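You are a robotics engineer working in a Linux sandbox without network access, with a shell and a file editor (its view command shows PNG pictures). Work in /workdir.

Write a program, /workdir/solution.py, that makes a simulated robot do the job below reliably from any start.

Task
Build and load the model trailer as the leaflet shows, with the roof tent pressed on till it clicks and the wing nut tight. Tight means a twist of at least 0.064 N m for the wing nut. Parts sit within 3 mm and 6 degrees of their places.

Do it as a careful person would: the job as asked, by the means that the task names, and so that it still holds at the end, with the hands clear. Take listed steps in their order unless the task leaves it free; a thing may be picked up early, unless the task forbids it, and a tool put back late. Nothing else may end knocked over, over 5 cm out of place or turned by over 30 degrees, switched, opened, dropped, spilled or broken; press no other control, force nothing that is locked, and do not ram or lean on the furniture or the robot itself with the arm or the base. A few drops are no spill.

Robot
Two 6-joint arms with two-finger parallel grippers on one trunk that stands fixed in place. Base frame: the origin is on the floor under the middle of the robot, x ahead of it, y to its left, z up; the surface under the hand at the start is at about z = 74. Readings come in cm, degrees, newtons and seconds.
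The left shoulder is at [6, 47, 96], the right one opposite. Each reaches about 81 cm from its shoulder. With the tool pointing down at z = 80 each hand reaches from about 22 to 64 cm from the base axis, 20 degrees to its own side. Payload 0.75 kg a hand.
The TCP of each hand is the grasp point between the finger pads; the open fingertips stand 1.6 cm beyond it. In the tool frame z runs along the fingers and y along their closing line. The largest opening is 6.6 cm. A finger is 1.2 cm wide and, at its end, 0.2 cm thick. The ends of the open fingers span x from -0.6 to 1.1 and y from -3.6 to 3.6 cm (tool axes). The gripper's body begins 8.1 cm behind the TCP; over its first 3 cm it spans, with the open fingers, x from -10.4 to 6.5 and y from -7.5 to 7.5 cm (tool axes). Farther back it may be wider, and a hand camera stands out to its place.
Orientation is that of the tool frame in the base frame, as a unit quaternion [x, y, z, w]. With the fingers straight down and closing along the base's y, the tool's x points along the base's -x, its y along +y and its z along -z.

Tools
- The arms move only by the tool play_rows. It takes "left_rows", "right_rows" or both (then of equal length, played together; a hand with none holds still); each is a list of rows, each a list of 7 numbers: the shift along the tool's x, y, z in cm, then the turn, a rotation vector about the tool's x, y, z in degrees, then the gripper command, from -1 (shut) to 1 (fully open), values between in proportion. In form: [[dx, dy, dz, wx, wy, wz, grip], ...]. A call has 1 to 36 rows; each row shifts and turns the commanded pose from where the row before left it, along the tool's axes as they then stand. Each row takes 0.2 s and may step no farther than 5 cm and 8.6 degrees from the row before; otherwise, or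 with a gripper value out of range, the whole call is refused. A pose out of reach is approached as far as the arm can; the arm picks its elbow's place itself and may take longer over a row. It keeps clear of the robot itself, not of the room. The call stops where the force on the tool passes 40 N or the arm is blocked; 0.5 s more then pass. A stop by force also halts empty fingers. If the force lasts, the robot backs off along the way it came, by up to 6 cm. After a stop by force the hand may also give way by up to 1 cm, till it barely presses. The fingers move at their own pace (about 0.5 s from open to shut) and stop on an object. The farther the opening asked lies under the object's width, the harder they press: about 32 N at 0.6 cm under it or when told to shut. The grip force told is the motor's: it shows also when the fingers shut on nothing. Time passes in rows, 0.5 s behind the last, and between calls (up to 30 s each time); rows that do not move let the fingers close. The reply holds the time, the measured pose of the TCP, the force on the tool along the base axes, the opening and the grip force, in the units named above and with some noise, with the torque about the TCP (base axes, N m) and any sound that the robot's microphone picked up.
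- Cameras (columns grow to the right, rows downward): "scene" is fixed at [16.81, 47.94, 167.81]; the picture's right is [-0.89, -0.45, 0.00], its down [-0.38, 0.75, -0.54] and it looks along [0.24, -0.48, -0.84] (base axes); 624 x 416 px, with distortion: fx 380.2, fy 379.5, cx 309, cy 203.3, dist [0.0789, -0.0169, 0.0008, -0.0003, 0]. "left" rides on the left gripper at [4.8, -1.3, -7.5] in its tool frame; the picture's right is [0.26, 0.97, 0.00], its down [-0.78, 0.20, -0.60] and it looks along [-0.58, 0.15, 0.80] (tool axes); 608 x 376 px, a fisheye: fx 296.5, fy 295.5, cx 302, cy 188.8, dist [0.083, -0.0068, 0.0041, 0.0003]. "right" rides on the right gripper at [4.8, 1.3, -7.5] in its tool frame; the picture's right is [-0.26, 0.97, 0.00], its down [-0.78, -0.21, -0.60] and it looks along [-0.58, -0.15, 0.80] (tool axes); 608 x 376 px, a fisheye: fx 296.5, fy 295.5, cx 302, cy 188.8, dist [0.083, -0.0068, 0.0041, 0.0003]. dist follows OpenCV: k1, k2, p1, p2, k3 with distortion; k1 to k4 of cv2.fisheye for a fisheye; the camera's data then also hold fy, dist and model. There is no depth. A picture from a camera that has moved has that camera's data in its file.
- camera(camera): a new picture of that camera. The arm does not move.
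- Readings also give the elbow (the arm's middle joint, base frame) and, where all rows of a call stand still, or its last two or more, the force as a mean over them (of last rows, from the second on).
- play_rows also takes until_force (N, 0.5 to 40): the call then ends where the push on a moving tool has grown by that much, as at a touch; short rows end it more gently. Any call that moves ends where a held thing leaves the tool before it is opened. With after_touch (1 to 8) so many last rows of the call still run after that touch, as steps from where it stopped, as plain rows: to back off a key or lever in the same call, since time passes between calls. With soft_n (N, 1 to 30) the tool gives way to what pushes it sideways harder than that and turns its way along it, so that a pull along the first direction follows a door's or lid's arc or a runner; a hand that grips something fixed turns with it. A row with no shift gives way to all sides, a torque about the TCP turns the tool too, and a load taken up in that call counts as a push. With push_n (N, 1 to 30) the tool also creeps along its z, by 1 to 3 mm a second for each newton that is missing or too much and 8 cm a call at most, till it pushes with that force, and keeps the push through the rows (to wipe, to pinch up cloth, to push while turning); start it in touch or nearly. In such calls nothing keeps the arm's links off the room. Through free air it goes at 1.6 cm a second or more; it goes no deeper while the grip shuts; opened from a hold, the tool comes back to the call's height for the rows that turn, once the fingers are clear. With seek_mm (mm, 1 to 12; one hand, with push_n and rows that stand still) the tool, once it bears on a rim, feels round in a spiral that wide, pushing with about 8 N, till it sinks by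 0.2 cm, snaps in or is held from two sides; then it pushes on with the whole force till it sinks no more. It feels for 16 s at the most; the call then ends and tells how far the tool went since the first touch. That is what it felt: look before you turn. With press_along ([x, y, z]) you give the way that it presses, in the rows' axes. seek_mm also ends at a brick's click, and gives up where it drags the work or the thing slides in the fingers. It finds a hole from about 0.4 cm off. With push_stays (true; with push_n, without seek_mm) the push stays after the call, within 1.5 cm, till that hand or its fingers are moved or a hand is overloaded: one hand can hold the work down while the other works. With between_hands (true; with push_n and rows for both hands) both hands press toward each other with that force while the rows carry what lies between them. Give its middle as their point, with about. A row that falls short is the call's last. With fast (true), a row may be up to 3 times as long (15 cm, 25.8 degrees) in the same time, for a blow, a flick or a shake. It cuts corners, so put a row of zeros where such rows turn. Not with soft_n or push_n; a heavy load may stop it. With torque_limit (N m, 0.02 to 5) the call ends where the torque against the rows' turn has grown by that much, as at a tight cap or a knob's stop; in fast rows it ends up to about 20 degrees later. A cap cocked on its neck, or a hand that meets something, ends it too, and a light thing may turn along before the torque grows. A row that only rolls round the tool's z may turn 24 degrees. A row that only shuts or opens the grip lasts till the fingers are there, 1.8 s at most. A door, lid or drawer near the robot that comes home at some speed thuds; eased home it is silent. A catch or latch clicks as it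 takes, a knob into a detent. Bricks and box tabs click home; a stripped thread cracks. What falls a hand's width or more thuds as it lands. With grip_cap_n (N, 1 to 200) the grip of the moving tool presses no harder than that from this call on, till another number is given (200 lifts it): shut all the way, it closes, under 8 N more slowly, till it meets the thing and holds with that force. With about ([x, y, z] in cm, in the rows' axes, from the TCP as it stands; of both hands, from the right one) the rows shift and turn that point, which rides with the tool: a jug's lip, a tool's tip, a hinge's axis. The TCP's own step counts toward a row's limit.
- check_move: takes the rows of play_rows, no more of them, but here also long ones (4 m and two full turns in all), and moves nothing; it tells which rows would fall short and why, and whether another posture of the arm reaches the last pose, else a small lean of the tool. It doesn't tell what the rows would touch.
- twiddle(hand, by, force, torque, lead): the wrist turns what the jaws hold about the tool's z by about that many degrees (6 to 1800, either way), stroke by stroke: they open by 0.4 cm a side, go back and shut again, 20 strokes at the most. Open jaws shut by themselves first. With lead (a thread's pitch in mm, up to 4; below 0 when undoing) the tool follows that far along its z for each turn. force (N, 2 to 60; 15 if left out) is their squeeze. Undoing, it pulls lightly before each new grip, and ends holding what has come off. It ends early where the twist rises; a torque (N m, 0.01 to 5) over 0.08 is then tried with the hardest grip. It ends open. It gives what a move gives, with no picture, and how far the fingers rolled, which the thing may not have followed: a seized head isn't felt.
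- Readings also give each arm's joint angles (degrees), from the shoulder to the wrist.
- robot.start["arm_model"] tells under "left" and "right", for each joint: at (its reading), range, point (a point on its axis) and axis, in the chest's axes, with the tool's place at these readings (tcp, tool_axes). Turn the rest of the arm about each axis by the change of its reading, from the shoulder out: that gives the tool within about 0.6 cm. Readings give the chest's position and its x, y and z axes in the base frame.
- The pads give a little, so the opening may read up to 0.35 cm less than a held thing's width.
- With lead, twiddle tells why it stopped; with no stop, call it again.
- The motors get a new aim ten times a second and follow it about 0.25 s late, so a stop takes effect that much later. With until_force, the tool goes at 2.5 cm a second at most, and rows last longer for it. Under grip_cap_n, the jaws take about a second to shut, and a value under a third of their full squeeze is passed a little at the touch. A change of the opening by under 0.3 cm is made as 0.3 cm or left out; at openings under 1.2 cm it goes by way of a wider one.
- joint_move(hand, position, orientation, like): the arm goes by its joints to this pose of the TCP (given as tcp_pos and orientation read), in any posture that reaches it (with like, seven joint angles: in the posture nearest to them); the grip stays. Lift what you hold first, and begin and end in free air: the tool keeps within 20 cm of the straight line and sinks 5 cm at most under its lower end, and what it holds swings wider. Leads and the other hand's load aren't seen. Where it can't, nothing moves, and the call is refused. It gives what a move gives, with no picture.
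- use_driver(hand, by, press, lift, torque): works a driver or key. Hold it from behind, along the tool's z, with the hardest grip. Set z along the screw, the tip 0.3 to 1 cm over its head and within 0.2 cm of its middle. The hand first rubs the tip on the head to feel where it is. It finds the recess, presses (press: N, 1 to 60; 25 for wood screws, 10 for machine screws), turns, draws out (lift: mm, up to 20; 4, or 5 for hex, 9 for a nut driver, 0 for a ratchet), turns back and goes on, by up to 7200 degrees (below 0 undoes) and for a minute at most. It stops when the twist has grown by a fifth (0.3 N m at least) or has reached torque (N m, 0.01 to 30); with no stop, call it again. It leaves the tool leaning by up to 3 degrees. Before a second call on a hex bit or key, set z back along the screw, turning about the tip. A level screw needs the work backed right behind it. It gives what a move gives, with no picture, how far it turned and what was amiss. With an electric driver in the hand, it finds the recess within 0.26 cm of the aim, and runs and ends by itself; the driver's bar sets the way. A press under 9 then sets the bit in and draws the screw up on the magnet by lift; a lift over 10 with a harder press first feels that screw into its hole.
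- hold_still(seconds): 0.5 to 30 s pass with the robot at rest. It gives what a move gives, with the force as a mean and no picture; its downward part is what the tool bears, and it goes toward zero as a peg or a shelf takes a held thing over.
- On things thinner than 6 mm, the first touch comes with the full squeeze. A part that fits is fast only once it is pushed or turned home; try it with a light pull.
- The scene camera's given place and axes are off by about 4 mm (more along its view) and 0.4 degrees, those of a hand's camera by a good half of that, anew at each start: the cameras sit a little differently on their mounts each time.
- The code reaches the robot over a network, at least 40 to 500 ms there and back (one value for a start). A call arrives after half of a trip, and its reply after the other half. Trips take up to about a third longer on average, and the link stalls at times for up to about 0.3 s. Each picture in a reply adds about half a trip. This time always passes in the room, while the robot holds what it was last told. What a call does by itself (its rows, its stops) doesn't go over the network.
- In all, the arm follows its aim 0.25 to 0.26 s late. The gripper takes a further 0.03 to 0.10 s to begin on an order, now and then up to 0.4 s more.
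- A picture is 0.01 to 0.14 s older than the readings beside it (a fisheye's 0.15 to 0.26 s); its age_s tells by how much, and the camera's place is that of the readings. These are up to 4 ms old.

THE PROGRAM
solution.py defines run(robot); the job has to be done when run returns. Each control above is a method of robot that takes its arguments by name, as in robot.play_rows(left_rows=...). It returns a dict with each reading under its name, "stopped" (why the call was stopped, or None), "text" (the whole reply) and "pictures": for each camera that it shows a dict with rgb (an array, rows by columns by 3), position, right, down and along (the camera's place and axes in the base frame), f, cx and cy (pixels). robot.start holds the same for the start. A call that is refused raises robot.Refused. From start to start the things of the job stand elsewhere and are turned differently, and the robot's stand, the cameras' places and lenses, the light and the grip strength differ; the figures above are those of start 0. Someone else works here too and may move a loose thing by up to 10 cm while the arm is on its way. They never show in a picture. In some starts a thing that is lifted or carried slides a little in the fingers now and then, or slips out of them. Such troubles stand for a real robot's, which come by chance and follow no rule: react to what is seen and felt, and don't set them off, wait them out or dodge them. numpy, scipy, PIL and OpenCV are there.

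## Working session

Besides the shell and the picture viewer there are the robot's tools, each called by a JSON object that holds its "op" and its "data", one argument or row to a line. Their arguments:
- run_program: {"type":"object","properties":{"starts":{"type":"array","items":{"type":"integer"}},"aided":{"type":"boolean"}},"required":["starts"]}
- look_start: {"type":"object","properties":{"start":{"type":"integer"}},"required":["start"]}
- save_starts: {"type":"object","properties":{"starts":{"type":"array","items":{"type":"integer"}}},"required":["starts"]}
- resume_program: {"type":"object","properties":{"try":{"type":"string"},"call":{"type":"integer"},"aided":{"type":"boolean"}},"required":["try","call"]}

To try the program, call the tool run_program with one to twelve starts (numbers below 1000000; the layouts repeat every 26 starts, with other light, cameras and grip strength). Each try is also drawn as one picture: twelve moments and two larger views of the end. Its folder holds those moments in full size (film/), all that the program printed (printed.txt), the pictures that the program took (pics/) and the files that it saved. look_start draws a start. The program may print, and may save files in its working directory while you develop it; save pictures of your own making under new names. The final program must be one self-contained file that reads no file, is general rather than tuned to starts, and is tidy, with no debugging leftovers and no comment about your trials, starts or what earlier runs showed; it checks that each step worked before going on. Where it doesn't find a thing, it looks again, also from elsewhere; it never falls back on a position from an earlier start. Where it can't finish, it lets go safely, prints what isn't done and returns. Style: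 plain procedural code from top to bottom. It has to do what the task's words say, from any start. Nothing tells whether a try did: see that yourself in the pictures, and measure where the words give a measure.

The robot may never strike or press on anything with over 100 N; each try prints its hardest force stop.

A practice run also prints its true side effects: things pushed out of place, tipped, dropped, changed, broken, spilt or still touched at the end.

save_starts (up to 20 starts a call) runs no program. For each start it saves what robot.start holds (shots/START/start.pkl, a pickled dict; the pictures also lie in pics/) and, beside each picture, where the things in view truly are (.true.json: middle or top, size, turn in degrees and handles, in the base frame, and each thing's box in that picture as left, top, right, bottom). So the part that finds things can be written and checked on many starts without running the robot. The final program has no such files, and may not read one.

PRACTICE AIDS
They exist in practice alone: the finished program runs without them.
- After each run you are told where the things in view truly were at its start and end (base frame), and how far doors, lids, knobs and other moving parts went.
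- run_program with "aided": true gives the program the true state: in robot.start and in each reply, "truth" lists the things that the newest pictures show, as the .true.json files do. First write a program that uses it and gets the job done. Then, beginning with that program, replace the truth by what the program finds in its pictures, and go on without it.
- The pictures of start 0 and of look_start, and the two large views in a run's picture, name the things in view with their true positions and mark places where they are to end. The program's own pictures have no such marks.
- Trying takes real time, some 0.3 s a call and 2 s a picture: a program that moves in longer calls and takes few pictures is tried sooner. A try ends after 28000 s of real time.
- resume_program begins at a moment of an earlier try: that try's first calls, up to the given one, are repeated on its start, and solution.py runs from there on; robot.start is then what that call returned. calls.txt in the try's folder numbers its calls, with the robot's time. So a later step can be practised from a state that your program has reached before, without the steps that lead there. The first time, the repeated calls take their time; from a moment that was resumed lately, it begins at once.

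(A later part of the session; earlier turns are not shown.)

```bash
cd /workdir; cp -r src dev/src_v7; wc -l src/*; cat src/70_hands.py
```

```text
   127 src/10_geometry.py
    94 src/20_shapes.py
   170 src/25_models.py
   179 src/30_vision.py
   177 src/40_arms.py
   127 src/45_space.py
   133 src/50_sight.py
   390 src/55_find.py
   276 src/60_plan.py
   360 src/70_hands.py
   245 src/75_insert.py
   249 src/80_steps.py
    77 src/90_job.py
  2604 total
# ---------------------------------------------------------------------------------------------
# Handling: looking closely, taking a part, and putting it down.
# ---------------------------------------------------------------------------------------------
SEEN = 0.5


def named(job, kind):
    return [thing for thing in job["things"] if thing["kind"] == kind]


def held_pose(job, hand):
    return tool_pose(job, hand) @ job["arms"][hand]["hold"]


def look(job, hand):
    """A new view from a hand; what it holds is taken to be where it was in the fingers."""
    arm = job["arms"][hand]
    if arm["load"]:
        arm["load"]["pose"] = held_pose(job, hand)
    return take_view(job, hand)


def in_holder(job, part):
    if part["name"] not in HOLDERS or part["pose"] is None:
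        return False
    return np.dot(gap(job["board"]["pose"] @ flat(*HOLDERS[part["name"]]), part["pose"]), (1, 0.1)) < 1.2


def sight_stock(job, view, part):
    """A part's pose in its holder, as the board and all that the holders hold show it; None if they aren't seen."""
    board, stock = job["board"], [thing for thing in job["things"] if in_holder(job, thing)]
    whole = joined([(board["shape"], np.eye(4)), *((thing["shape"], flat(*HOLDERS[thing["name"]])) for thing in stock)])
    fit = fit_pose(view, whole, board["pose"], wrist_doubt(view, board["pose"], 0.15, 0.35), blockers(job, board, *stock))
    trace("   stock", fit["match"], fit["count"], to_twist(inverse(part["pose"]) @ fit["pose"] @ flat(*HOLDERS[part["name"]])))
    return fit["pose"] @ flat(*HOLDERS[part["name"]]) if fit["match"] > SEEN and fit["count"] > 60 else None


def sight(job, view, part, shift, angle):
    """Refits a resting part near where it is believed to be. Gives how well the picture shows it there, or 0."""
    stocked = sight_stock(job, view, part) if in_holder(job, part) else None
    doubt = doubt_about(part, part["pose"], shift, angle) + wrist_doubt(view, part["pose"], 0.06, 0.15)
    if stocked is not None:
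        part["pose"], doubt = stocked, doubt_about(part, stocked, 0.03, 0.3)
    fit = fit_pose(view, part["shape"], part["pose"], doubt, blockers(job, part))
    for spin in range(0, 180, 30) if part["kind"] == "nut" and fit["match"] < 0.65 else ():
        guess = part["pose"] @ turn(2, spin)
        spun = fit_pose(view, part["shape"], guess, doubt + doubt_about(part, guess, 0, 8), blockers(job, part))
        fit = spun if spun["match"] > max(0.6, fit["match"] + 0.05) else fit
    trace("   sight", part["name"], fit["match"], fit["count"], to_twist(inverse(part["pose"]) @ fit["pose"]))
    shown(view, part["shape"], fit, "sight " + part["name"])
    if fit["match"] < (SEEN if stocked is None and part["kind"] != "nut" else FOUND) or fit["count"] < 15:
        return 0
    part["pose"] = fit["pose"]
    return fit["match"]


def sight_load(job, view):
    """Refits a held part, which may have slid in the fingers. False if the picture doesn't show it."""
    arm = job["arms"][view["by"]]
    part, pose, pads = arm["load"], view["tool"] @ arm["hold"], view["tool"] @ frame(FINGERTIP)
    best = None
    for slide in (0.15, 0.5, 1.1):
        doubt = spinless(part, seen_from(pose, pads, spread(slide, 0.06, slide, 1.2 + 3 * slide, 16 * slide, 1.2)))
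        if slide < 1 or best["match"] < 0.62:
            fit = fit_pose(view, part["shape"], pose, doubt, blockers(job, part))
            best = fit if best is None or fit["match"] > best["match"] + 0.06 else best
    trace("   load", part["name"], best["match"], best["count"], to_twist(inverse(pads) @ best["pose"] @ inverse(pose) @ pads))
    shown(view, part["shape"], best, "load " + part["name"])
    if best["match"] < FOUND or best["count"] < 10:
        return False
    part["pose"], part["doubt"], arm["hold"] = best["pose"], best["doubt"], inverse(view["tool"]) @ best["pose"]
    return True


def level_trailer(job):
    pose = job["trailer"]["pose"]
    return flat(*pose[:2, 3], job["board"]["pose"][2, 3] + DECK_HEIGHT, yaw_of(pose))


def sight_trailer(job, view, carrier, shift):
    """Refits the trailer with all that is on it, then by the carrier alone: the things that take the next part."""
    load, pose, whole = on_trailer(job), level_trailer(job), loaded_trailer(job)
    doubt = wrist_doubt(view, pose, 0.15, 0.35) + spread(shift, shift, 0.05, 0.1, 0.1, 4 * shift)
    fit = fit_pose(view, whole, pose, doubt, blockers(job, *load))
    trace("   trailer", fit["match"], fit["count"], to_twist(inverse(job["trailer"]["pose"]) @ fit["pose"]))
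    shown(view, whole, fit, "trailer")
    if fit["match"] < FOUND or fit["count"] < 40:
        return False
    move_trailer(job, fit["pose"])
    if len(load) > 1:
        members = named(job, carrier)
        part = joined([(thing["shape"], thing["seat"]) for thing in members])
        doubt = 4 * fit["doubt"] + spread(0.05, 0.05, 0.03, 0.1, 0.1, 0.2)
        fine = refine_pose(view, part, fit["pose"], fit["pose"], doubt, blockers(job, *members))
        trace("    carrier", fine["match"], fine["count"], to_twist(inverse(fit["pose"]) @ fine["pose"]))
        if fine["match"] > SEEN:
            move_trailer(job, fine["pose"])
    return True


def nearer_hand(point):
    return min(HANDS, key=lambda hand: np.linalg.norm(point - SHOULDERS[hand]))


def views_round(job, hand, point, distance):
    """Views down onto a point from several sides."""
    arm = job["arms"][hand]
    outward = np.degrees(np.arctan2(*(point - SHOULDERS[hand])[1::-1]))
    arm["opening"] = 0 if arm["load"] else WIDE_OPEN
    for yaw in outward + np.array([-110, -20, 110]):
        pose = look_pose(job, hand, point, distance, yaw, 25, yaw + 180)
        if pose is not None and travel(job, hand, pose):
            yield look(job, hand)


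def search_trailer(job, hand):
    """Looks for the trailer round where it was last. False if it isn't found."""
    for view in views_round(job, hand, job["trailer"]["pose"][:3, 3], 30):
        fit = find_large(view, loaded_trailer(job), level_trailer(job), 10, blockers(job, *on_trailer(job)))
        if fit:
            trace("REFOUND TRAILER", to_twist(inverse(job["trailer"]["pose"]) @ fit["pose"]))
            move_trailer(job, fit["pose"])
            return True
    return False


def search(job, part):
    """Looks for a part round where it was last, then all over the table. False if it isn't found."""
    board, views, found = job["board"]["pose"], [], [(FOUND, None)]
    last, part["pose"] = [] if part["pose"] is None else [carry(part["pose"], part["skin"].mean(0))], None
    for point in last + list(carry(board, [(-10, 32, 0), (12, 32, 0), (-8, 8, 0), (-8, -14, 0), (-6, -38, 0), (12, -20, 0)])):
        point[2] = board[2, 3]
        views = views[-3:] + list(views_round(job, nearer_hand(point), point, 28))
        found += [locate(job, part, views, likely_spots(job, part, views))] if views else []
        if last and point is last[0] and found[-1][0] < SURELY_FOUND:
            found.append(comb(job, part, views, point))
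        score, pose = max(found, key=lambda entry: entry[0])
        for guess in [] if pose is None else lengthwise(part, pose):
            near = best_views(job, part, carry(guess, part["skin"].mean(0)), views, 3)
            found.append(agree(job, part, guess, doubt_about(part, guess, 0.35, 4), near))
        score, pose = max(found, key=lambda entry: entry[0])
        trace("SEARCH", part["name"], point, score, pose is not None and to_twist(pose))
        if score > (SEEN if part["kind"] == "nut" else 0.58):
            break
    part["pose"] = pose
    return pose is not None


def backed_clear(job, space, pose, distance):
    """The pose, backed off at least so far, and farther till the wide open hand is well clear."""
    fingers = finger_points(job, WIDE_OPEN, WIDE_OPEN / 2)
    while distance < 16 and clearance(job, space, backed(pose, distance), fingers) < 3:
        distance += 1
    return backed(pose, distance)


def reachable(hand, pose):
    return within_reach(hand, pose) if strain(hand, pose) == np.inf else pose


def roomy_opening(job, space, pose, width, least):
    """An opening for a thing of this width that leaves the most room both inside and outside the fingers."""
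    for play, level in ((2.0, 3), (1.4, 3), (1.2, 2), (0.9, 2), (0.7, 1)):
        opening = min(WIDE_OPEN, width + play)
        if play > least and clearance(job, space, pose, finger_points(job, opening)) >= level:
            return opening
    return min(WIDE_OPEN, width + least)


def withdraw(job, hand, distance=7):
    """Draws the open fingers back from a thing, then opens them wide."""
    pose = tool_pose(job, hand)
    glide(job, hand, backed(pose, 2.5), 0.8)
    glide(job, hand, reachable(hand, backed_clear(job, height_map(job), pose, distance)))
    set_opening(job, hand, WIDE_OPEN)


def close_on(job, hand, pose, width):
    """Goes in to a pose and shuts the fingers. False unless they then hold something of this width."""
    arm = job["arms"][hand]
    glide(job, hand, backed(pose, 0.6), 0.7)
    if gap(tool_pose(job, hand), backed(pose, 0.6))[0] < 0.7 and settle(job, hand, pose, 0.13):
        trace("   in", to_twist(inverse(pose) @ tool_pose(job, hand)))
        opening = arm["opening"]
        if gap(tool_pose(job, hand), pose)[0] < 0.45 and set_opening(job, hand, 0) and -0.4 < arm["width"] - width < 0.25:
            trace("   shut", arm["width"], width, job["reply"][hand + "_grip_force"])
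            return True
        trace("   GRASP FAILED", arm["width"], width, to_twist(inverse(pose) @ tool_pose(job, hand)))
        set_opening(job, hand, opening)
    trace("   NO GRASP", to_twist(inverse(pose) @ tool_pose(job, hand)))
    withdraw(job, hand)
    return False


def grip(job, part, move):
    """From a hand's length away, looks at a part and grips it. False if that didn't work, None if it isn't there."""
    hand, grasp, planned = move["hand"], move["grasp"], part["pose"]
    arm, space = job["arms"][hand], height_map(job, [part["name"]])
    if not sight(job, look(job, hand), part, 0.35, 4):
        return None
    if np.dot(gap(planned, part["pose"]), (1, 0.1)) > 1.6:
        trace("   ELSEWHERE", part["name"])
        return False
    pose = part["pose"] @ grasp
    set_opening(job, hand, roomy_opening(job, space, pose, move["width"], PLAY_TO_TAKE - 0.1))
    inside = carry(inverse(grasp), part["skin"])
    inside = inside[(np.abs(inside[:, 0] - FINGERTIP[0]) < 1.5) & (np.abs(inside[:, 1]) < move["width"] / 2 + 0.3)]
    glide(job, hand, backed(pose, FINGERTIP[2] - inside[:, 2].min() + 0.9), 1.5)
    part["failed"].append((hand, grasp))
    if not sight(job, look(job, hand), part, 0.08, 1):
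        trace("   UNSEEN CLOSE", part["name"])
        withdraw(job, hand)
        return False if sight(job, look(job, hand), part, 0.35, 4) else None
    if not close_on(job, hand, part["pose"] @ grasp, move["width"]):
        return False
    slid = to_twist(inverse(tool_pose(job, hand)) @ part["pose"] @ grasp) * (1, 0, 1, 0, 1, 0)
    arm.update(load=part, hold=from_twist(slid) @ inverse(grasp), held=arm["width"], source=part["pose"])
    part["failed"] = []
    return True


def take(job, part, move):
    """Goes to a resting part and grips it. False if that didn't work; the part's pose is then what is known."""
    hand = move["hand"]
    job["arms"][hand]["opening"] = WIDE_OPEN
    travel(job, hand, reachable(hand, backed_clear(job, height_map(job), part["pose"] @ move["grasp"], 7)))
    taken = grip(job, part, move)
    if taken is None:
        search(job, part)
    return taken


def holding(job, hand):
    """Whether the hand still has its part. If not, the hand is opened."""
    arm = job["arms"][hand]
    if arm["load"] and ("left the tool" in (job["reply"]["stopped"] or "") or arm["width"] < arm["held"] - 0.3):
        trace("   LOST", arm["load"]["name"], arm["width"], arm["held"], tool_pose(job, hand)[:3, 3])
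        arm["load"]["pose"], arm["load"] = held_pose(job, hand), None
        set_opening(job, hand, min(WIDE_OPEN, arm["held"] + PLAY_TO_TAKE))
    return arm["load"] is not None


def carrying_pose(job, hand, pose, height=0.0):
    """The tool's pose that brings the held part to a pose, or so high over it."""
    return reachable(hand, raised(pose, height) @ inverse(job["arms"][hand]["hold"]))


def carry_to(job, hand, pose, height):
    """Draws the held part from under any overhang, lifts it and takes it over a pose. False if it is lost on the way."""
    shift = way_out(job, job["arms"][hand]["load"])
    if shift is not None:
        trace("  OUT", shift)
        glide(job, hand, raised(tool_pose(job, hand), 0.5), 0.5, free=False)
        glide(job, hand, frame(1.2 * shift) @ tool_pose(job, hand), 0.7, free=False)
    glide(job, hand, reachable(hand, raised(tool_pose(job, hand), 1.8)), 0.6, free=False)
    for _ in range(3):
        if not holding(job, hand) or travel(job, hand, carrying_pose(job, hand, pose, height)):
            break
    return holding(job, hand)


def let_go(job, hand, play):
    arm = job["arms"][hand]
    part, pose = arm["load"], tool_pose(job, hand)
    opening = roomy_opening(job, height_map(job, [part["name"]]), pose, arm["width"], play)
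    part["pose"], arm["load"] = held_pose(job, hand), None
    set_opening(job, hand, min(opening, arm["width"] + 1.4))
    withdraw(job, hand)


def set_down(job, hand, pose):
    """Puts the held part down on the board or table. False if it is lost on the way."""
    part = job["arms"][hand]["load"]
    if not carry_to(job, hand, pose, 2.0):
        return False
    sight_load(job, look(job, hand))
    glide(job, hand, carrying_pose(job, hand, pose, 0.7), 0.7)
    glide(job, hand, carrying_pose(job, hand, pose, -0.15), 0.3, free=False)
    if not holding(job, hand):
        return False
    trace("   down", to_twist(inverse(pose) @ held_pose(job, hand)))
    let_go(job, hand, PLAY_TO_TAKE)
    part["pose"] = pose
    return True


def spare_place(job, hand):
    """Where the held part can be put away: in its holder, or on the handiest free spot."""
    arm, part = job["arms"][hand], job["arms"][hand]["load"]
    poses = relay_poses(job, {**part, "pose": frame(part["pose"][:3, 3])}, height_map(job, [part["name"]]))
    if part["name"] in HOLDERS or not poses:
        return job["board"]["pose"] @ flat(*HOLDERS.get(part["name"], (0, 0, 0)))
    return min(poses, key=lambda pose: strain(hand, pose @ inverse(arm["hold"])))


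def hand_over(job, move):
    """Passes the held part to the other hand in free air. False unless that hand then has it."""
    giver, onward = move["hand"], move["then"]
    taker, part = onward["hand"], job["arms"][giver]["load"]
    if not carry_to(job, giver, move["goal"], 0):
        return False
    sight_load(job, look(job, giver))
    job["arms"][taker].update(parked=False, opening=WIDE_OPEN)
    start, goal = (arm_joints(taker, pose) for pose in (tool_pose(job, taker), backed(part["pose"] @ onward["grasp"], HANDOVER_RUN)))
    follow(job, taker, swing_path(taker, start, goal))
    for _ in range(3):
        glide(job, taker, backed(part["pose"] @ onward["grasp"], 7))
        if not holding(job, giver) or grip(job, part, onward):
            break
    leaving = giver if job["arms"][taker]["load"] else taker
    if leaving == giver:
        let_go(job, giver, PLAY_TO_TAKE)
        job["arms"][taker]["source"] = spare_place(job, taker)
    glide(job, leaving, backed(part["pose"] @ (move if leaving == giver else onward)["grasp"], HANDOVER_RUN))
    park(job, leaving)
    trace("  HANDED", leaving == giver)
    return holding(job, taker)


def dragging_pose(job, part, shift):
    """The hand and the pose in which its shut fingertips can best press on a part's top all along a shift, or None."""
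    space, tops, fingers = height_map(job, [part["name"]]), height_map(job)[0], finger_points(job, 0)[::2]
    cells = np.argwhere(cv2.erode((tops > space[0] + 0.3).astype(np.uint8), np.ones((7, 7), np.uint8)))
    spots = np.c_[MAP_CORNER + CELL * cells, tops[tuple(cells.T)] - CELL][::1 + len(cells) // 40]
    turns = np.array([pointing(yaw, lean, toward) for yaw in range(0, 360, 30)
                      for lean, toward in [(0, 0), *product((20, 40, 52), range(0, 360, 45))]])
    points = carry(part["pose"], part["skin"])
    ahead, aside, _ = carry(turn(2, -np.degrees(np.arctan2(shift[1], shift[0]))), spots - points.mean(0)).T
    unsteady = 0.5 * np.abs(aside) + 0.3 * max(0, np.ptp(points[:, 2]) - 2) * ahead
    poses = np.array([frame(spot) @ turns @ frame(-FINGERTIP) for spot in spots]).reshape(-1, 4, 4)
    costs = np.array([strain(hand, np.stack([poses, frame(shift) @ poses])).sum(0) for hand in HANDS])
    costs += 4 * (1 + poses[:, 2, 2]) + np.repeat(unsteady, len(turns))
    for k, index in zip(*np.unravel_index(np.argsort(costs, axis=None)[:np.isfinite(costs).sum()], costs.shape)):
        way = (poses[index], backed(poses[index], 4), frame(shift / 2) @ poses[index], frame(shift) @ poses[index])
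        if all(clearance(job, space, raised(pose, 0.3), fingers) > 1 for pose in way):
            return HANDS[k], poses[index]
    return None, None


def drag_free(job, part):
    """Drags a part that no hand can grip into the open, pressing on its top. False if there is no way to."""
    for shift in better_spots(job, part)[:24:3]:
        hand, pose = dragging_pose(job, part, shift)
        trace("DRAG", part["name"], shift, hand)
        if hand:
            break
    else:
        return False
    touch, arm = inverse(part["pose"]) @ pose, job["arms"][hand]
    arm["opening"] = WIDE_OPEN
    travel(job, hand, reachable(hand, backed_clear(job, height_map(job), pose, 7)))
    if sight(job, look(job, hand), part, 0.35, 4) and gap(part["pose"] @ touch, pose)[0] < 1:
        set_opening(job, hand, 0)
        glide(job, hand, backed(part["pose"] @ touch, 0.8), 1.0)
        glide(job, hand, part["pose"] @ touch, 0.3, free=False)
        aims = [frame(shift * share) @ arm["aim"] for share in np.r_[0, 0, 0, 0, np.linspace(0, 1.15, 20)]]
        play(job, hand, aims, push_n=4, press_along=[float(value) for value in -tool_pose(job, hand)[2, :3]])
        arm["aim"], part["pose"] = arm_pose(hand, arm["read"]), frame(shift) @ part["pose"]
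        withdraw(job, hand)
    return bool(sight(job, look(job, hand), part, 0.7, 10)) or search(job, part)
```

```bash
cd /workdir; cat src/75_insert.py src/80_steps.py
```

```text
# ---------------------------------------------------------------------------------------------
# Fitting a held part into its seat, with the idle hand's camera as a witness from the side.
# ---------------------------------------------------------------------------------------------
PEGGED = ("side", "end", "hoop", "rack")
GATES = {  # the heights over its seat at which a part can catch on the way in; pockets take a part at 0.5
    "mudguard": [1.06], "bottle": [0.65], "side": [1.1], "end": [1.1], "hoop": [2.72, 1.1], "rack": [1.0],
    "wheel": [3.03, 1.9], "tent": [0.35], "nut": [0.78]}
SLACK = {"side": 0.6, "end": 0.6, "hoop": 0.6, "rack": 0.5, "wheel": 0.45, "tent": 0.25, "nut": 0.25}  # else 0.35
ENTERED = {  # the heights over its seat under which a part is past its last gate; 0.33 in a pocket
    "mudguard": 0.83, "bottle": 0.42, "side": 0.65, "end": 0.65, "hoop": 0.65, "rack": 0.55, "nut": 0.78}
NUDGES = [radius * turn(2, angle)[:2, 0] for radius, angles in
          ((0, (0, 0, 0, 0, 0)), (0.13, (0, 180, 90, 270)), (0, (0, 0)), (0.22, (30, 210, 90, 270, 150, 330)),
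           (0.34, (0, 180, 90, 270, 45, 225, 135, 315))) for angle in angles]
SWAYS = [share * nudge for share in (1, 1, 1.4) for nudge in NUDGES[-8:]]
NEW_POSTS = (1, 4, 10)  # the attempts at which the witness takes a new post


def feet_of(part):
    points = part["skin"]
    return points[points[:, 2] < points[:, 2].min() + 0.3] * ((0, 0, 1) if part["kind"] in ("wheel", "nut") else 1)


def misses(part, pose, place):
    """How far a part's lowest points lie from their places: the most sideways, and the most upward."""
    miss = carry(inverse(place) @ pose, feet_of(part)) - feet_of(part)
    return np.linalg.norm(miss[:, :2], axis=1).max(), miss[:, 2].max()


def load_doubt(job, hand):
    """The doubt about a held part's pose over the trailer, as long as only its own hand has seen it."""
    part, pads = job["arms"][hand]["load"], tool_pose(job, hand) @ frame(FINGERTIP)
    return part["doubt"] + spinless(part, seen_from(part["pose"], pads, spread(0.08, 0.06, 0.12, 1.8, 1.0, 0.5)))


def foot_doubt(job, hand, joints):
    """How far off sideways the held part's feet might still be after a picture by the witness at these joint angles."""
    part, witness = job["arms"][hand]["load"], other_hand(hand)
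    read = joints - job["arms"][witness]["offsets"]
    view = aim_view(job, {"lens": job["lenses"][witness], "by": witness, "read": read, "width": WIDE_OPEN})
    index = visible_edges(view, part["shape"], part["pose"], holder_blockers(job, hand) + blockers(job, part))
    _, normals, weights, motion = project_edges(view, part["shape"], part["pose"], index)
    rows = np.einsum("ni,nij->nj", normals, motion)
    doubt = np.linalg.inv(rows.T * weights @ rows / 4 + np.linalg.inv(load_doubt(job, hand) + 1e-8 * np.eye(6)))
    return max(np.sqrt(np.trace(seen_from(frame(foot), np.eye(4), doubt)[:2, :2])) for foot in feet_of(part)[::3])


def post_witness(job, hand, seat):
    """Takes the idle hand to where it best sees the held part over its seat, but not where it has been before."""
    witness, part = other_hand(hand), job["arms"][hand]["load"]
    arm = job["arms"][witness]
    if not arm["parked"]:
        park(job, witness)
    tools = (tool_pose(job, hand), carrying_pose(job, hand, job["trailer"]["pose"] @ seat))
    holder = KDTree(np.vstack([limb_points(job, hand, arm_joints(hand, tool)) for tool in tools]))
    space, fingers = height_map(job), finger_points(job, WIDE_OPEN)[::3]
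    rolls = np.array([turn(2, roll) @ turn(1, dip) @ frame(-arm["mount"][:3, 3]) for roll in range(0, 360, 20) for dip in (20, 32)])
    posts = []
    for bearing, slope, distance in product(range(0, 360, 15), (15, 27, 39, 51), (18, 22, 27)):
        eye = backed(flat(*part["pose"][:3, 3], bearing) @ turn(1, 90 + slope), distance)
        costs = strain(witness, eye @ rolls)
        for k in np.argsort(costs)[:min(10, np.isfinite(costs).sum())]:
            pose = eye @ rolls[k]
            joints = arm_joints(witness, pose)
            if clearance(job, space, raised(pose, -1), fingers) == 3 and holder.query(limb_points(job, witness, joints))[0].min() > 4.5:
                known = sum(np.exp(-(np.linalg.norm(eye[:3, 2] - line) / 0.5) ** 2) for line in arm["posts"])
                posts.append((foot_doubt(job, hand, joints) / 0.015 + costs[k] + 2 * known, pose, eye[:3, 2]))
                break
    for cost, pose, line in sorted(posts, key=lambda post: post[0])[:25]:
        path = travel_path(job, witness, pose)
        if all(holder.query(limb_points(job, witness, joints))[0].min() > 3.5 for joints in path):
            trace("  POST", len(posts), cost, strain(witness, pose), line, np.linalg.norm(pose[:3, 3] - part["pose"][:3, 3]))
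            arm.update(parked=False, opening=WIDE_OPEN, posts=arm["posts"] + [line])
            follow(job, witness, path)
            return


def sight_across(job, hand, carrier):
    """Lets the witness look at how the held part stands to the trailer, and corrects the hold by that."""
    arm, trailer = job["arms"][hand], job["trailer"]
    part, base, doubt = arm["load"], trailer["pose"], load_doubt(job, hand)
    relative, view = inverse(base) @ part["pose"], take_view(job, other_hand(hand))
    if sight_trailer(job, view, carrier, 0.2):
        guess, others = trailer["pose"] @ relative, blockers(job, part)
        fit, wider = (fit_pose(view, part["shape"], guess, doubt * k, others) for k in (1, 9))
        fit = wider if wider["match"] > fit["match"] + 0.08 else fit
        for guess in lengthwise(part, guess) if fit["match"] < 0.68 and part["kind"] in ("side", "end") else ():
            slid = fit_pose(view, part["shape"], guess, 9 * doubt, others)
            fit = slid if slid["match"] > max(0.75, fit["match"] + 0.1) else fit
        trace("   across", fit is wider, fit["match"], fit["count"], to_twist(inverse(trailer["pose"] @ relative) @ fit["pose"]))
        shown(view, part["shape"], fit, "across " + part["name"])
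        if fit["match"] > FOUND and fit["count"] > 10:
            relative = inverse(trailer["pose"]) @ fit["pose"]
    move_trailer(job, base)
    part["pose"], arm["hold"] = base @ relative, inverse(tool_pose(job, hand)) @ base @ relative


def sight_both(job, hand, carrier):
    """Looks again at the held part and the trailer under it. False if the part isn't seen."""
    view = look(job, hand)
    if not (holding(job, hand) and sight_load(job, view)):
        return False
    sight_trailer(job, view, carrier, 0.1)
    if not job["arms"][other_hand(hand)]["parked"]:
        sight_across(job, hand, carrier)
    return True


def height_over(job, hand, place):
    return (inverse(place) @ held_pose(job, hand))[2, 3]


def hover(job, hand, aim, height):
    """Brings the held part to rest so high over its aim, coming down afresh till it hangs true."""
    for attempt in range(5):
        if attempt:
            glide(job, hand, carrying_pose(job, hand, aim, height + 0.5), 0.7)
        settle(job, hand, carrying_pose(job, hand, aim, height), 0.07, 2)
        aside, high = misses(job["arms"][hand]["load"], held_pose(job, hand), raised(aim, height))
        if aside < 0.08 + 0.01 * attempt and abs(high) < 0.25:
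            break
    trace("  ready", attempt, aside, to_twist(inverse(aim) @ held_pose(job, hand)))


def lower(job, hand, aim, top, bottom):
    """Lowers the held part from one height over its aim to another by short steps. False as soon as it is blocked."""
    hover(job, hand, aim, top)
    for height in np.linspace(top, bottom, int((top - bottom) / 0.55) + 2)[1:]:
        glide(job, hand, carrying_pose(job, hand, aim, height), 0.3, free=False)
        trace("  lowered", height, to_twist(inverse(aim) @ held_pose(job, hand)), job["reply"][hand + "_wrist_force"])
        if not holding(job, hand) or height_over(job, hand, aim) > height + 0.45 or bearing_on(job, hand, 15):
            return False
    return True


def work_down(job, hand, aim):
    """Works the held wheel down the stud. Where it catches it is swayed, for lifting it could lift the rack."""
    sways, sway, height = iter(SWAYS), np.zeros(2), height_over(job, hand, aim)
    while sway is not None and height > 0.4 and holding(job, hand):
        glide(job, hand, carrying_pose(job, hand, aim @ frame((*sway, 0)), height - 0.55), 0.3, free=False)
        last, height = height, height_over(job, hand, aim)
        trace("  worked", height, sway, job["reply"][hand + "_wrist_force"])
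        sway = next(sways, None) if last - height < 0.12 else sway / 2
    if holding(job, hand):
        glide(job, hand, carrying_pose(job, hand, aim, max(height - 0.55, -0.15)), 0.3, free=False)


def clicked(job, part):
    return part["kind"] == "tent" and job["snaps"] > 0


def press_home(job, hand):
    """Presses the held tent straight down, harder and harder, and eases off again. True if it has clicked."""
    start = job["arms"][hand]["aim"]
    for depth in np.arange(0.6, 4.5, 0.35):
        if not play(job, hand, [raised(start, -depth)] * 3) or bearing_on(job, hand, 18 if job["snaps"] else 30):
            break
        trace("  pressing", depth, job["snaps"], job["reply"][hand + "_wrist_force"])
    trace("  pressed", depth, job["snaps"], job["reply"][hand + "_wrist_force"])
    if holding(job, hand):
        play(job, hand, [start] * 2)
    else:
        relax(job, hand)
    return job["snaps"] > 0


def lower_in(job, hand, seat, carrier, heights, nudge):
    """Lowers the held part into its seat, with a look at each of the heights and at the end.
    True if it has gone in, False if it hasn't, None if it is out of sight."""
    part, trailer = job["arms"][hand]["load"], job["trailer"]
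    settle(job, hand, carrying_pose(job, hand, trailer["pose"] @ seat, heights[0]), 0.1, 2)
    for top, bottom in zip(heights, heights[1:] + [LET_GO.get(part["kind"], 0) - 0.15]):
        if not sight_both(job, hand, carrier):
            return None
        trace("  over", top, to_twist(inverse(trailer["pose"] @ seat) @ part["pose"]))
        if top < heights[0] and height_over(job, hand, trailer["pose"] @ seat) > top + 0.45:
            return False
        if part["kind"] == "wheel" and top == heights[-1]:
            work_down(job, hand, trailer["pose"] @ seat)
            return True
        if not lower(job, hand, trailer["pose"] @ seat @ frame((*nudge, 0)), top - 0.15, bottom) and top > heights[-1]:
            return False
    if not sight_both(job, hand, carrier):
        return None
    aside, high = misses(part, part["pose"], trailer["pose"] @ seat)
    trace("  in?", aside, high, to_twist(inverse(trailer["pose"] @ seat) @ part["pose"]))
    entered = aside < SLACK.get(part["kind"], 0.35) and high < ENTERED.get(part["kind"], 0.33)
    return press_home(job, hand) if part["kind"] == "tent" and (entered or job["snaps"]) else entered


def bring_over(job, hand, seat, carrier, height):
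    """Carries the held part over its seat and sights both. False if one of them is lost."""
    for _ in range(2):
        if not carry_to(job, hand, job["trailer"]["pose"] @ seat, height):
            break
        view = look(job, hand)
        sight_load(job, view)
        if sight_trailer(job, view, carrier, 0.4):
            return True
        if not search_trailer(job, hand):
            break
    return False


def insert(job, hand, seat, carrier):
    """Takes the held part to its seat on the trailer and lowers it in. False if it didn't go in."""
    part, trailer, witness = job["arms"][hand]["load"], job["trailer"], other_hand(hand)
    clear = 0.15 - headroom(height_map(job, [part["name"]])[1], carry(trailer["pose"] @ seat, part["skin"]))
    heights = [gate + 0.45 for gate in GATES.get(part["kind"], [0.5])]
    heights = [clear] + heights if clear > heights[0] + 0.6 else [max(clear, heights[0])] + heights[1:]
    job["arms"][witness]["posts"], job["snaps"], outcomes, first = [], 0, [], 0
    if not bring_over(job, hand, seat, carrier, heights[0] + 1.5):
        return False
    for attempt, nudge in enumerate(NUDGES if part["kind"] in PEGGED else NUDGES[:12]):
        if attempt + (part["kind"] in PEGGED) in NEW_POSTS:
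            settle(job, hand, carrying_pose(job, hand, trailer["pose"] @ seat, heights[first]), 0.1, 2)
            post_witness(job, hand, seat)
        outcomes.append(lower_in(job, hand, seat, carrier, heights[first:], nudge))
        if outcomes[-1] or clicked(job, part) or not holding(job, hand):
            break
        trace("  MISSED", part["name"], outcomes[-1])
        first = max(0, sum(height > height_over(job, hand, trailer["pose"] @ seat) + 0.1 for height in heights) - 1)
        glide(job, hand, carrying_pose(job, hand, trailer["pose"] @ seat, heights[first] + 0.25), 0.5, free=False)
        if outcomes[-2:] == [None, None]:
            break
    if not job["arms"][witness]["parked"]:
        park(job, witness)
    return (outcomes[-1] or clicked(job, part)) and holding(job, hand)


def put_back(job, hand):
    """Returns the held part to where it was taken from. False if it is lost on the way."""
    part, source = job["arms"][hand]["load"], job["arms"][hand]["source"]
    if not in_holder(job, {**part, "pose": source}):
        return set_down(job, hand, source)
    for nudge in NUDGES[3:] if carry_to(job, hand, source, 2.0) else ():
        settle(job, hand, carrying_pose(job, hand, source, 1.7), 0.1, 2)
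        view = look(job, hand)
        sight_load(job, view)
        holder = sight_stock(job, view, part)
        if lower(job, hand, (source if holder is None else holder) @ frame((*nudge, 0)), 1.4, -0.15) or not holding(job, hand):
            break
    if not holding(job, hand):
        return False
    let_go(job, hand, PLAY_TO_TAKE)
    return True
# ---------------------------------------------------------------------------------------------
# The steps of the job.
# ---------------------------------------------------------------------------------------------
STANDS = [(x, y, yaw) for x in (0, -3, -4.3, -5.2, -5.8, -6.4) for y in (0, -1, -2, -2.8, -3.6, -5)
          for yaw in (10, 5, 0, -10, -20, -26)]
WINGS, WINGS_FREE, WINGS_GRIP = 3.02, 5.2, frame((0, 0, 2.36)) @ turn(2, 90) @ turn(1, 180)
AMPLE_TWIST = 0.13


def reach_costs(job, stands, steps):
    """How hard the places of some steps are to reach with the trailer at each stand."""
    total, space = np.zeros(len(stands)), height_map(job)
    for kind, _, place in steps:
        part, pose = named(job, kind)[0], job["trailer"]["pose"] @ raised(flat(*place), LET_GO.get(kind, 0))
        costs = seat_costs(stands @ flat(*place), part)
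        for k in np.flatnonzero(np.isfinite(costs).any((0, 1))):
            costs[..., k] += cramping(job, space, part, pose, k, PLAY_TO_LEAVE)
        total += np.minimum(12, costs[:, 1].min(1) if part["name"] in HOLDERS else costs.min((1, 2)))
    return total


def best_stand(job, home, steps, later):
    """The free pose near home in which the trailer is easiest to work on, or None if it may stay where it is."""
    here, points = level_trailer(job), job["trailer"]["skin"]
    move_trailer(job, here)
    stands = np.array([here] + [frame((x, y, 0)) @ home @ turn(2, yaw) for x, y, yaw in STANDS])
    costs = reach_costs(job, stands, steps) + 0.3 * reach_costs(job, stands, later)
    costs[1:] += [0.8 + 0.02 * abs(yaw) + 0.5 * (np.hypot(x, y) > 4.8) for x, y, yaw in STANDS]
    space = height_map(job, [thing["name"] for thing in on_trailer(job)])
    shadow = points * (1, 1, 0) + (0, 0, 2.5 - DECK_HEIGHT)
    for k in np.argsort(costs):
        way = [blend(here, stands[k], share) for share in (1, 0.7, 0.4)]
        free = all(headroom(space[1], carry(raised(pose, 0.5), points)) > 0 and headroom(space[3], carry(pose, shadow)) > 0
                   for pose in way)
        if k == 0 or (free and trailer_grasp(job, stands[k])):
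            trace("stand", k and STANDS[k - 1], costs[k], costs[0])
            return stands[k] if k else None


def trailer_grasp(job, stand):
    """A hand, its grasp in the trailer's frame and the width there: at a bracket, or later on the near side
    panel, at the point that has farthest to go."""
    panels = [thing for thing in named(job, "side") if thing["seat"] is not None and thing["seat"][0, 3] < 0]
    handle = panels[0] if panels else job["trailer"]
    grasps, space = handle["grasps"], height_map(job, [handle["name"]])
    poses = [handle["pose"], stand @ handle["seat"]]
    ways = np.linalg.norm(np.subtract(*(carry(pose, grasps["poses"][:, :3, 3]) for pose in poses)), axis=1)
    costs = hold_costs(poses, handle).sum(0)[1] - grasps["costs"] / 2 - ways
    for k in np.argsort(costs)[:np.isfinite(costs).sum()]:
        if clearance(job, space, handle["pose"] @ grasps["poses"][k], finger_points(job, grasps["widths"][k] + 0.9)) > 1:
            return "right", handle["seat"] @ grasps["poses"][k], grasps["widths"][k]
    return None


def draw_trailer(job, stand):
    """Slides the trailer over the board to a stand."""
    trailer = job["trailer"]
    for attempt in range(4):
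        distance, angle = gap(level_trailer(job), stand)
        grip = trailer_grasp(job, stand)
        trace("DRAW", distance, angle, to_twist(inverse(stand) @ trailer["pose"]), grip and grip[1][:3, 3], grip and 180 - tilt_of(grip[1]))
        if grip is None or (distance < 0.6 + 0.2 * attempt and angle < 3 + attempt):
            return
        hand, grasp, width = grip
        job["arms"][hand]["opening"] = WIDE_OPEN
        travel(job, hand, reachable(hand, backed_clear(job, height_map(job), trailer["pose"] @ grasp, 9)))
        if not sight_trailer(job, look(job, hand), "trailer", 0.4):
            search_trailer(job, hand)
            continue
        set_opening(job, hand, width + 0.9)
        glide(job, hand, backed(trailer["pose"] @ grasp, 3.2), 1.5)
        if not (sight_trailer(job, look(job, hand), "trailer", 0.1) and close_on(job, hand, trailer["pose"] @ grasp, width)):
            continue
        hold = inverse(tool_pose(job, hand)) @ level_trailer(job)
        goal = stand @ inverse(hold)
        glide(job, hand, goal, 0.7, free=False)
        short = (goal @ inverse(tool_pose(job, hand)) @ stand)
        trace("  short", to_twist(inverse(stand) @ tool_pose(job, hand) @ hold), job["reply"][hand + "_wrist_force"])
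        if gap(short, stand)[0] < 1.5:
            glide(job, hand, flat(*short[:2, 3], stand[2, 3], yaw_of(short)) @ inverse(hold), 0.7, free=False)
        trace("  drawn", to_twist(inverse(stand) @ tool_pose(job, hand) @ hold), job["arms"][hand]["width"], job["reply"][hand + "_wrist_force"])
        move_trailer(job, tool_pose(job, hand) @ hold)
        relax(job, hand)
        set_opening(job, hand, width + 0.8)
        withdraw(job, hand, 10)
        if not sight_trailer(job, look(job, hand), "trailer", 0.8):
            search_trailer(job, hand)


def roll(job, hand, angle, step, **options):
    """Rolls the tool about its own axis. False if that was stopped."""
    aim, count = job["arms"][hand]["aim"], int(abs(angle) / step) + 1
    return play(job, hand, [aim @ turn(2, angle * (k + 1) / count) for k in range(count)], **options)


def tighten(job, hand, friction):
    """Turns the nut on by small steps. True once its twist is ample, or it pries the fingers round."""
    arm, twists = job["arms"][hand], []
    for _ in range(14):
        play(job, hand, [arm["aim"] @ turn(2, 1.5)] * 3)
        twists.append(job["reply"][hand + "_torque"][2] - friction)
        trace("  twist", twists[-1], arm["width"], arm["read"][5])
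        if len(twists) > 1 and (np.mean(twists[-2:]) > AMPLE_TWIST or arm["width"] < arm["held"] - 0.06):
            return True
    return False


def on_stud(job, nut, place):
    local = inverse(job["trailer"]["pose"] @ place) @ nut["pose"]
    return np.hypot(*local[:2, 3]) < 0.45 and -0.4 < local[2, 3] < 1.1 and tilt_of(local) < 15


def centred(job, nut, place, share):
    """The nut's pose, set upright and moved this share of the way to the stud's axis."""
    local = inverse(job["trailer"]["pose"] @ place) @ nut["pose"]
    return job["trailer"]["pose"] @ place @ flat(*local[:2, 3] * (1 - share), np.clip(local[2, 3], 0.05, 0.6), yaw_of(local))


def wings_grasp(hand, pose):
    """The grasp on the nut's wings that leaves the wrist room to turn it on."""
    grasps = (pose @ turn(2, flip) @ WINGS_GRIP for flip in (0, 180))
    return min(grasps, key=lambda grasp: abs(arm_joints(hand, grasp)[5] + 65))


def screw_down(job, hand, nut, place):
    """With the open fingers round the nut, runs it down by half turns and tightens it. False if it doesn't come tight."""
    arm, frictions, tight = job["arms"][hand], [job["reply"][hand + "_torque"][2]], False
    for _ in range(18):
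        roll(job, hand, -180 * np.floor((arm["read"][5] + 150) / 180), 8)
        nut["pose"], view = centred(job, nut, place, 1), look(job, hand)
        sight_trailer(job, view, "rack", 0.1)
        seen = sight(job, view, nut, 0.15, 3)
        trace("  stroke", seen, (inverse(job["trailer"]["pose"] @ place) @ nut["pose"])[:3, 3], arm["read"][5], frictions[-1], job["reply"]["time"])
        if seen and not on_stud(job, nut, place):
            break
        nut["pose"] = centred(job, nut, place, 0.5 if seen else 1)
        settle(job, hand, wings_grasp(hand, nut["pose"]), 0.1, 2)
        set_opening(job, hand, 0)
        trace("   regrip", arm["width"], to_twist(inverse(wings_grasp(hand, nut["pose"])) @ tool_pose(job, hand)))
        gripped = abs(arm["width"] - WINGS) < 0.35
        arm.update(hold=inverse(tool_pose(job, hand)) @ nut["pose"], held=arm["width"])
        if gripped and not roll(job, hand, 150 - arm["read"][5], 6, torque_limit=0.06):
            tight = tighten(job, hand, np.clip(np.median(frictions), 0, 0.1))
        nut["pose"] = held_pose(job, hand)
        frictions.append(job["reply"][hand + "_torque"][2])
        set_opening(job, hand, WINGS_FREE)
        if tight or not gripped:
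            break
    nut["pose"] = centred(job, nut, place, 1)
    withdraw(job, hand)
    return tight


def sits(job, hand, part, seat, carrier):
    """Looks whether a part that the hand has just left sits at its seat."""
    trailer = job["trailer"]
    left_at = inverse(trailer["pose"]) @ part["pose"]
    for view in chain([look(job, hand)], views_round(job, hand, carry(trailer["pose"], seat[:3, 3]), 17)):
        if not sight_trailer(job, view, carrier, 0.2):
            continue
        fits = []
        for guess in (left_at, seat):
            part["pose"] = trailer["pose"] @ guess
            fits.append((sight(job, view, part, 0.15, 2), part["pose"]))
        match, part["pose"] = max(fits, key=lambda fit: fit[0])
        aside, high = misses(part, part["pose"], trailer["pose"] @ seat)
        miss = max(aside * min(1, 0.35 / SLACK.get(part["kind"], 0.35)), high)
        trace("  seated?", match, miss, to_twist(inverse(trailer["pose"] @ seat) @ part["pose"]))
        if match and not 0.28 < miss < 0.45:
            return miss <= 0.28
    return False


def fasten(job, hand, place):
    """Starts the held nut on the stud and screws it down. Gives its seat, or None if it isn't tight there."""
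    arm, trailer, nut = job["arms"][hand], job["trailer"], job["arms"][hand]["load"]
    roll(job, hand, 150 - arm["read"][5], 8)
    nut["pose"], arm["load"] = held_pose(job, hand), None
    set_opening(job, hand, WINGS_FREE)
    for attempt in range(4):
        if attempt:
            grasp = wings_grasp(hand, centred(job, nut, place, 1))
            travel(job, hand, backed(grasp, 4))
            set_opening(job, hand, WINGS_FREE)
            glide(job, hand, backed(grasp, 0.5), 0.7)
        tight = screw_down(job, hand, nut, place)
        seat = place @ turn(2, yaw_of(inverse(trailer["pose"] @ place) @ nut["pose"]))
        if sits(job, hand, nut, seat, "rack") and tight:
            return seat
        if not on_stud(job, nut, place):
            break
    return None


def put_on(job, move, part, place, carrier):
    """Puts the held part into its seat and leaves it there. Gives that seat, or None if it doesn't sit there."""
    hand, trailer = move["hand"], job["trailer"]
    seat = raised(inverse(level_trailer(job)) @ move["goal"], -LET_GO.get(part["kind"], 0))
    if part["kind"] == "nut":
        seat = min(likenesses(part, place), key=lambda seat: abs(arm_joints(hand, trailer["pose"] @ seat @ move["grasp"])[5] + 135))
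    entered = insert(job, hand, seat, carrier)
    if not entered and part["kind"] in PEGGED and holding(job, hand):
        entered = insert(job, hand, seat, carrier)
    if not holding(job, hand):
        withdraw(job, hand)
        if clicked(job, part):
            part["pose"] = trailer["pose"] @ seat
        elif gap(part["pose"], trailer["pose"] @ seat)[0] > 4 or part["kind"] in ("tent", "nut"):
            search(job, part)
            return None
    elif not entered:
        trace("INSERT FAILED")
        part["failed"].append((hand, move["grasp"]))
        if not put_back(job, hand):
            search(job, part)
        return None
    elif part["kind"] == "nut":
        return fasten(job, hand, place)
    else:
        let_go(job, hand, PLAY_TO_LEAVE)
    return seat if sits(job, hand, part, seat, carrier) or clicked(job, part) else None


def fit_part(job, kind, carrier, place):
    """Brings a part of this kind to its place. False if that can't be done."""
    trailer, place = job["trailer"], flat(*place)
    loose = [part for part in named(job, kind) if part["seat"] is None]
    part = min(loose, key=lambda part: np.inf if part["pose"] is None else gap(part["pose"], trailer["pose"] @ place)[0])
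    for _ in range(10):
        if (part["pose"] is None and not search(job, part)) or (kind == "nut" and on_stud(job, part, place)):
            return False
        move_trailer(job, level_trailer(job))
        move = plan_move(job, part, likenesses(part, trailer["pose"] @ raised(place, LET_GO.get(kind, 0))))
        if move is None and not drag_free(job, part):
            trace("NO PLAN", part["name"])
            return False
        trace("MOVE", part["name"], *((move["hand"], move["then"] == "seat", move["width"], "lean", 180 - tilt_of(part["pose"] @ move["grasp"]), 180 - tilt_of(move["goal"] @ move["grasp"]), move["grasp"][:3, 3], move["goal"][:3, 3], job["reply"]["time"]) if move else ("none", False)))
        if move is None or not take(job, part, move):
            continue
        while move["then"] not in ("seat", "rest") and hand_over(job, move):
            move = move["then"]
        hand = move["hand"]
        if move["then"] == "seat":
            part["seat"] = put_on(job, move, part, place, carrier)
        elif not (holding(job, hand) and (set_down(job, hand, move["goal"]) if move["then"] == "rest" else put_back(job, hand))):
            search(job, part)
        if part["seat"] is not None:
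            return True
    return False
```

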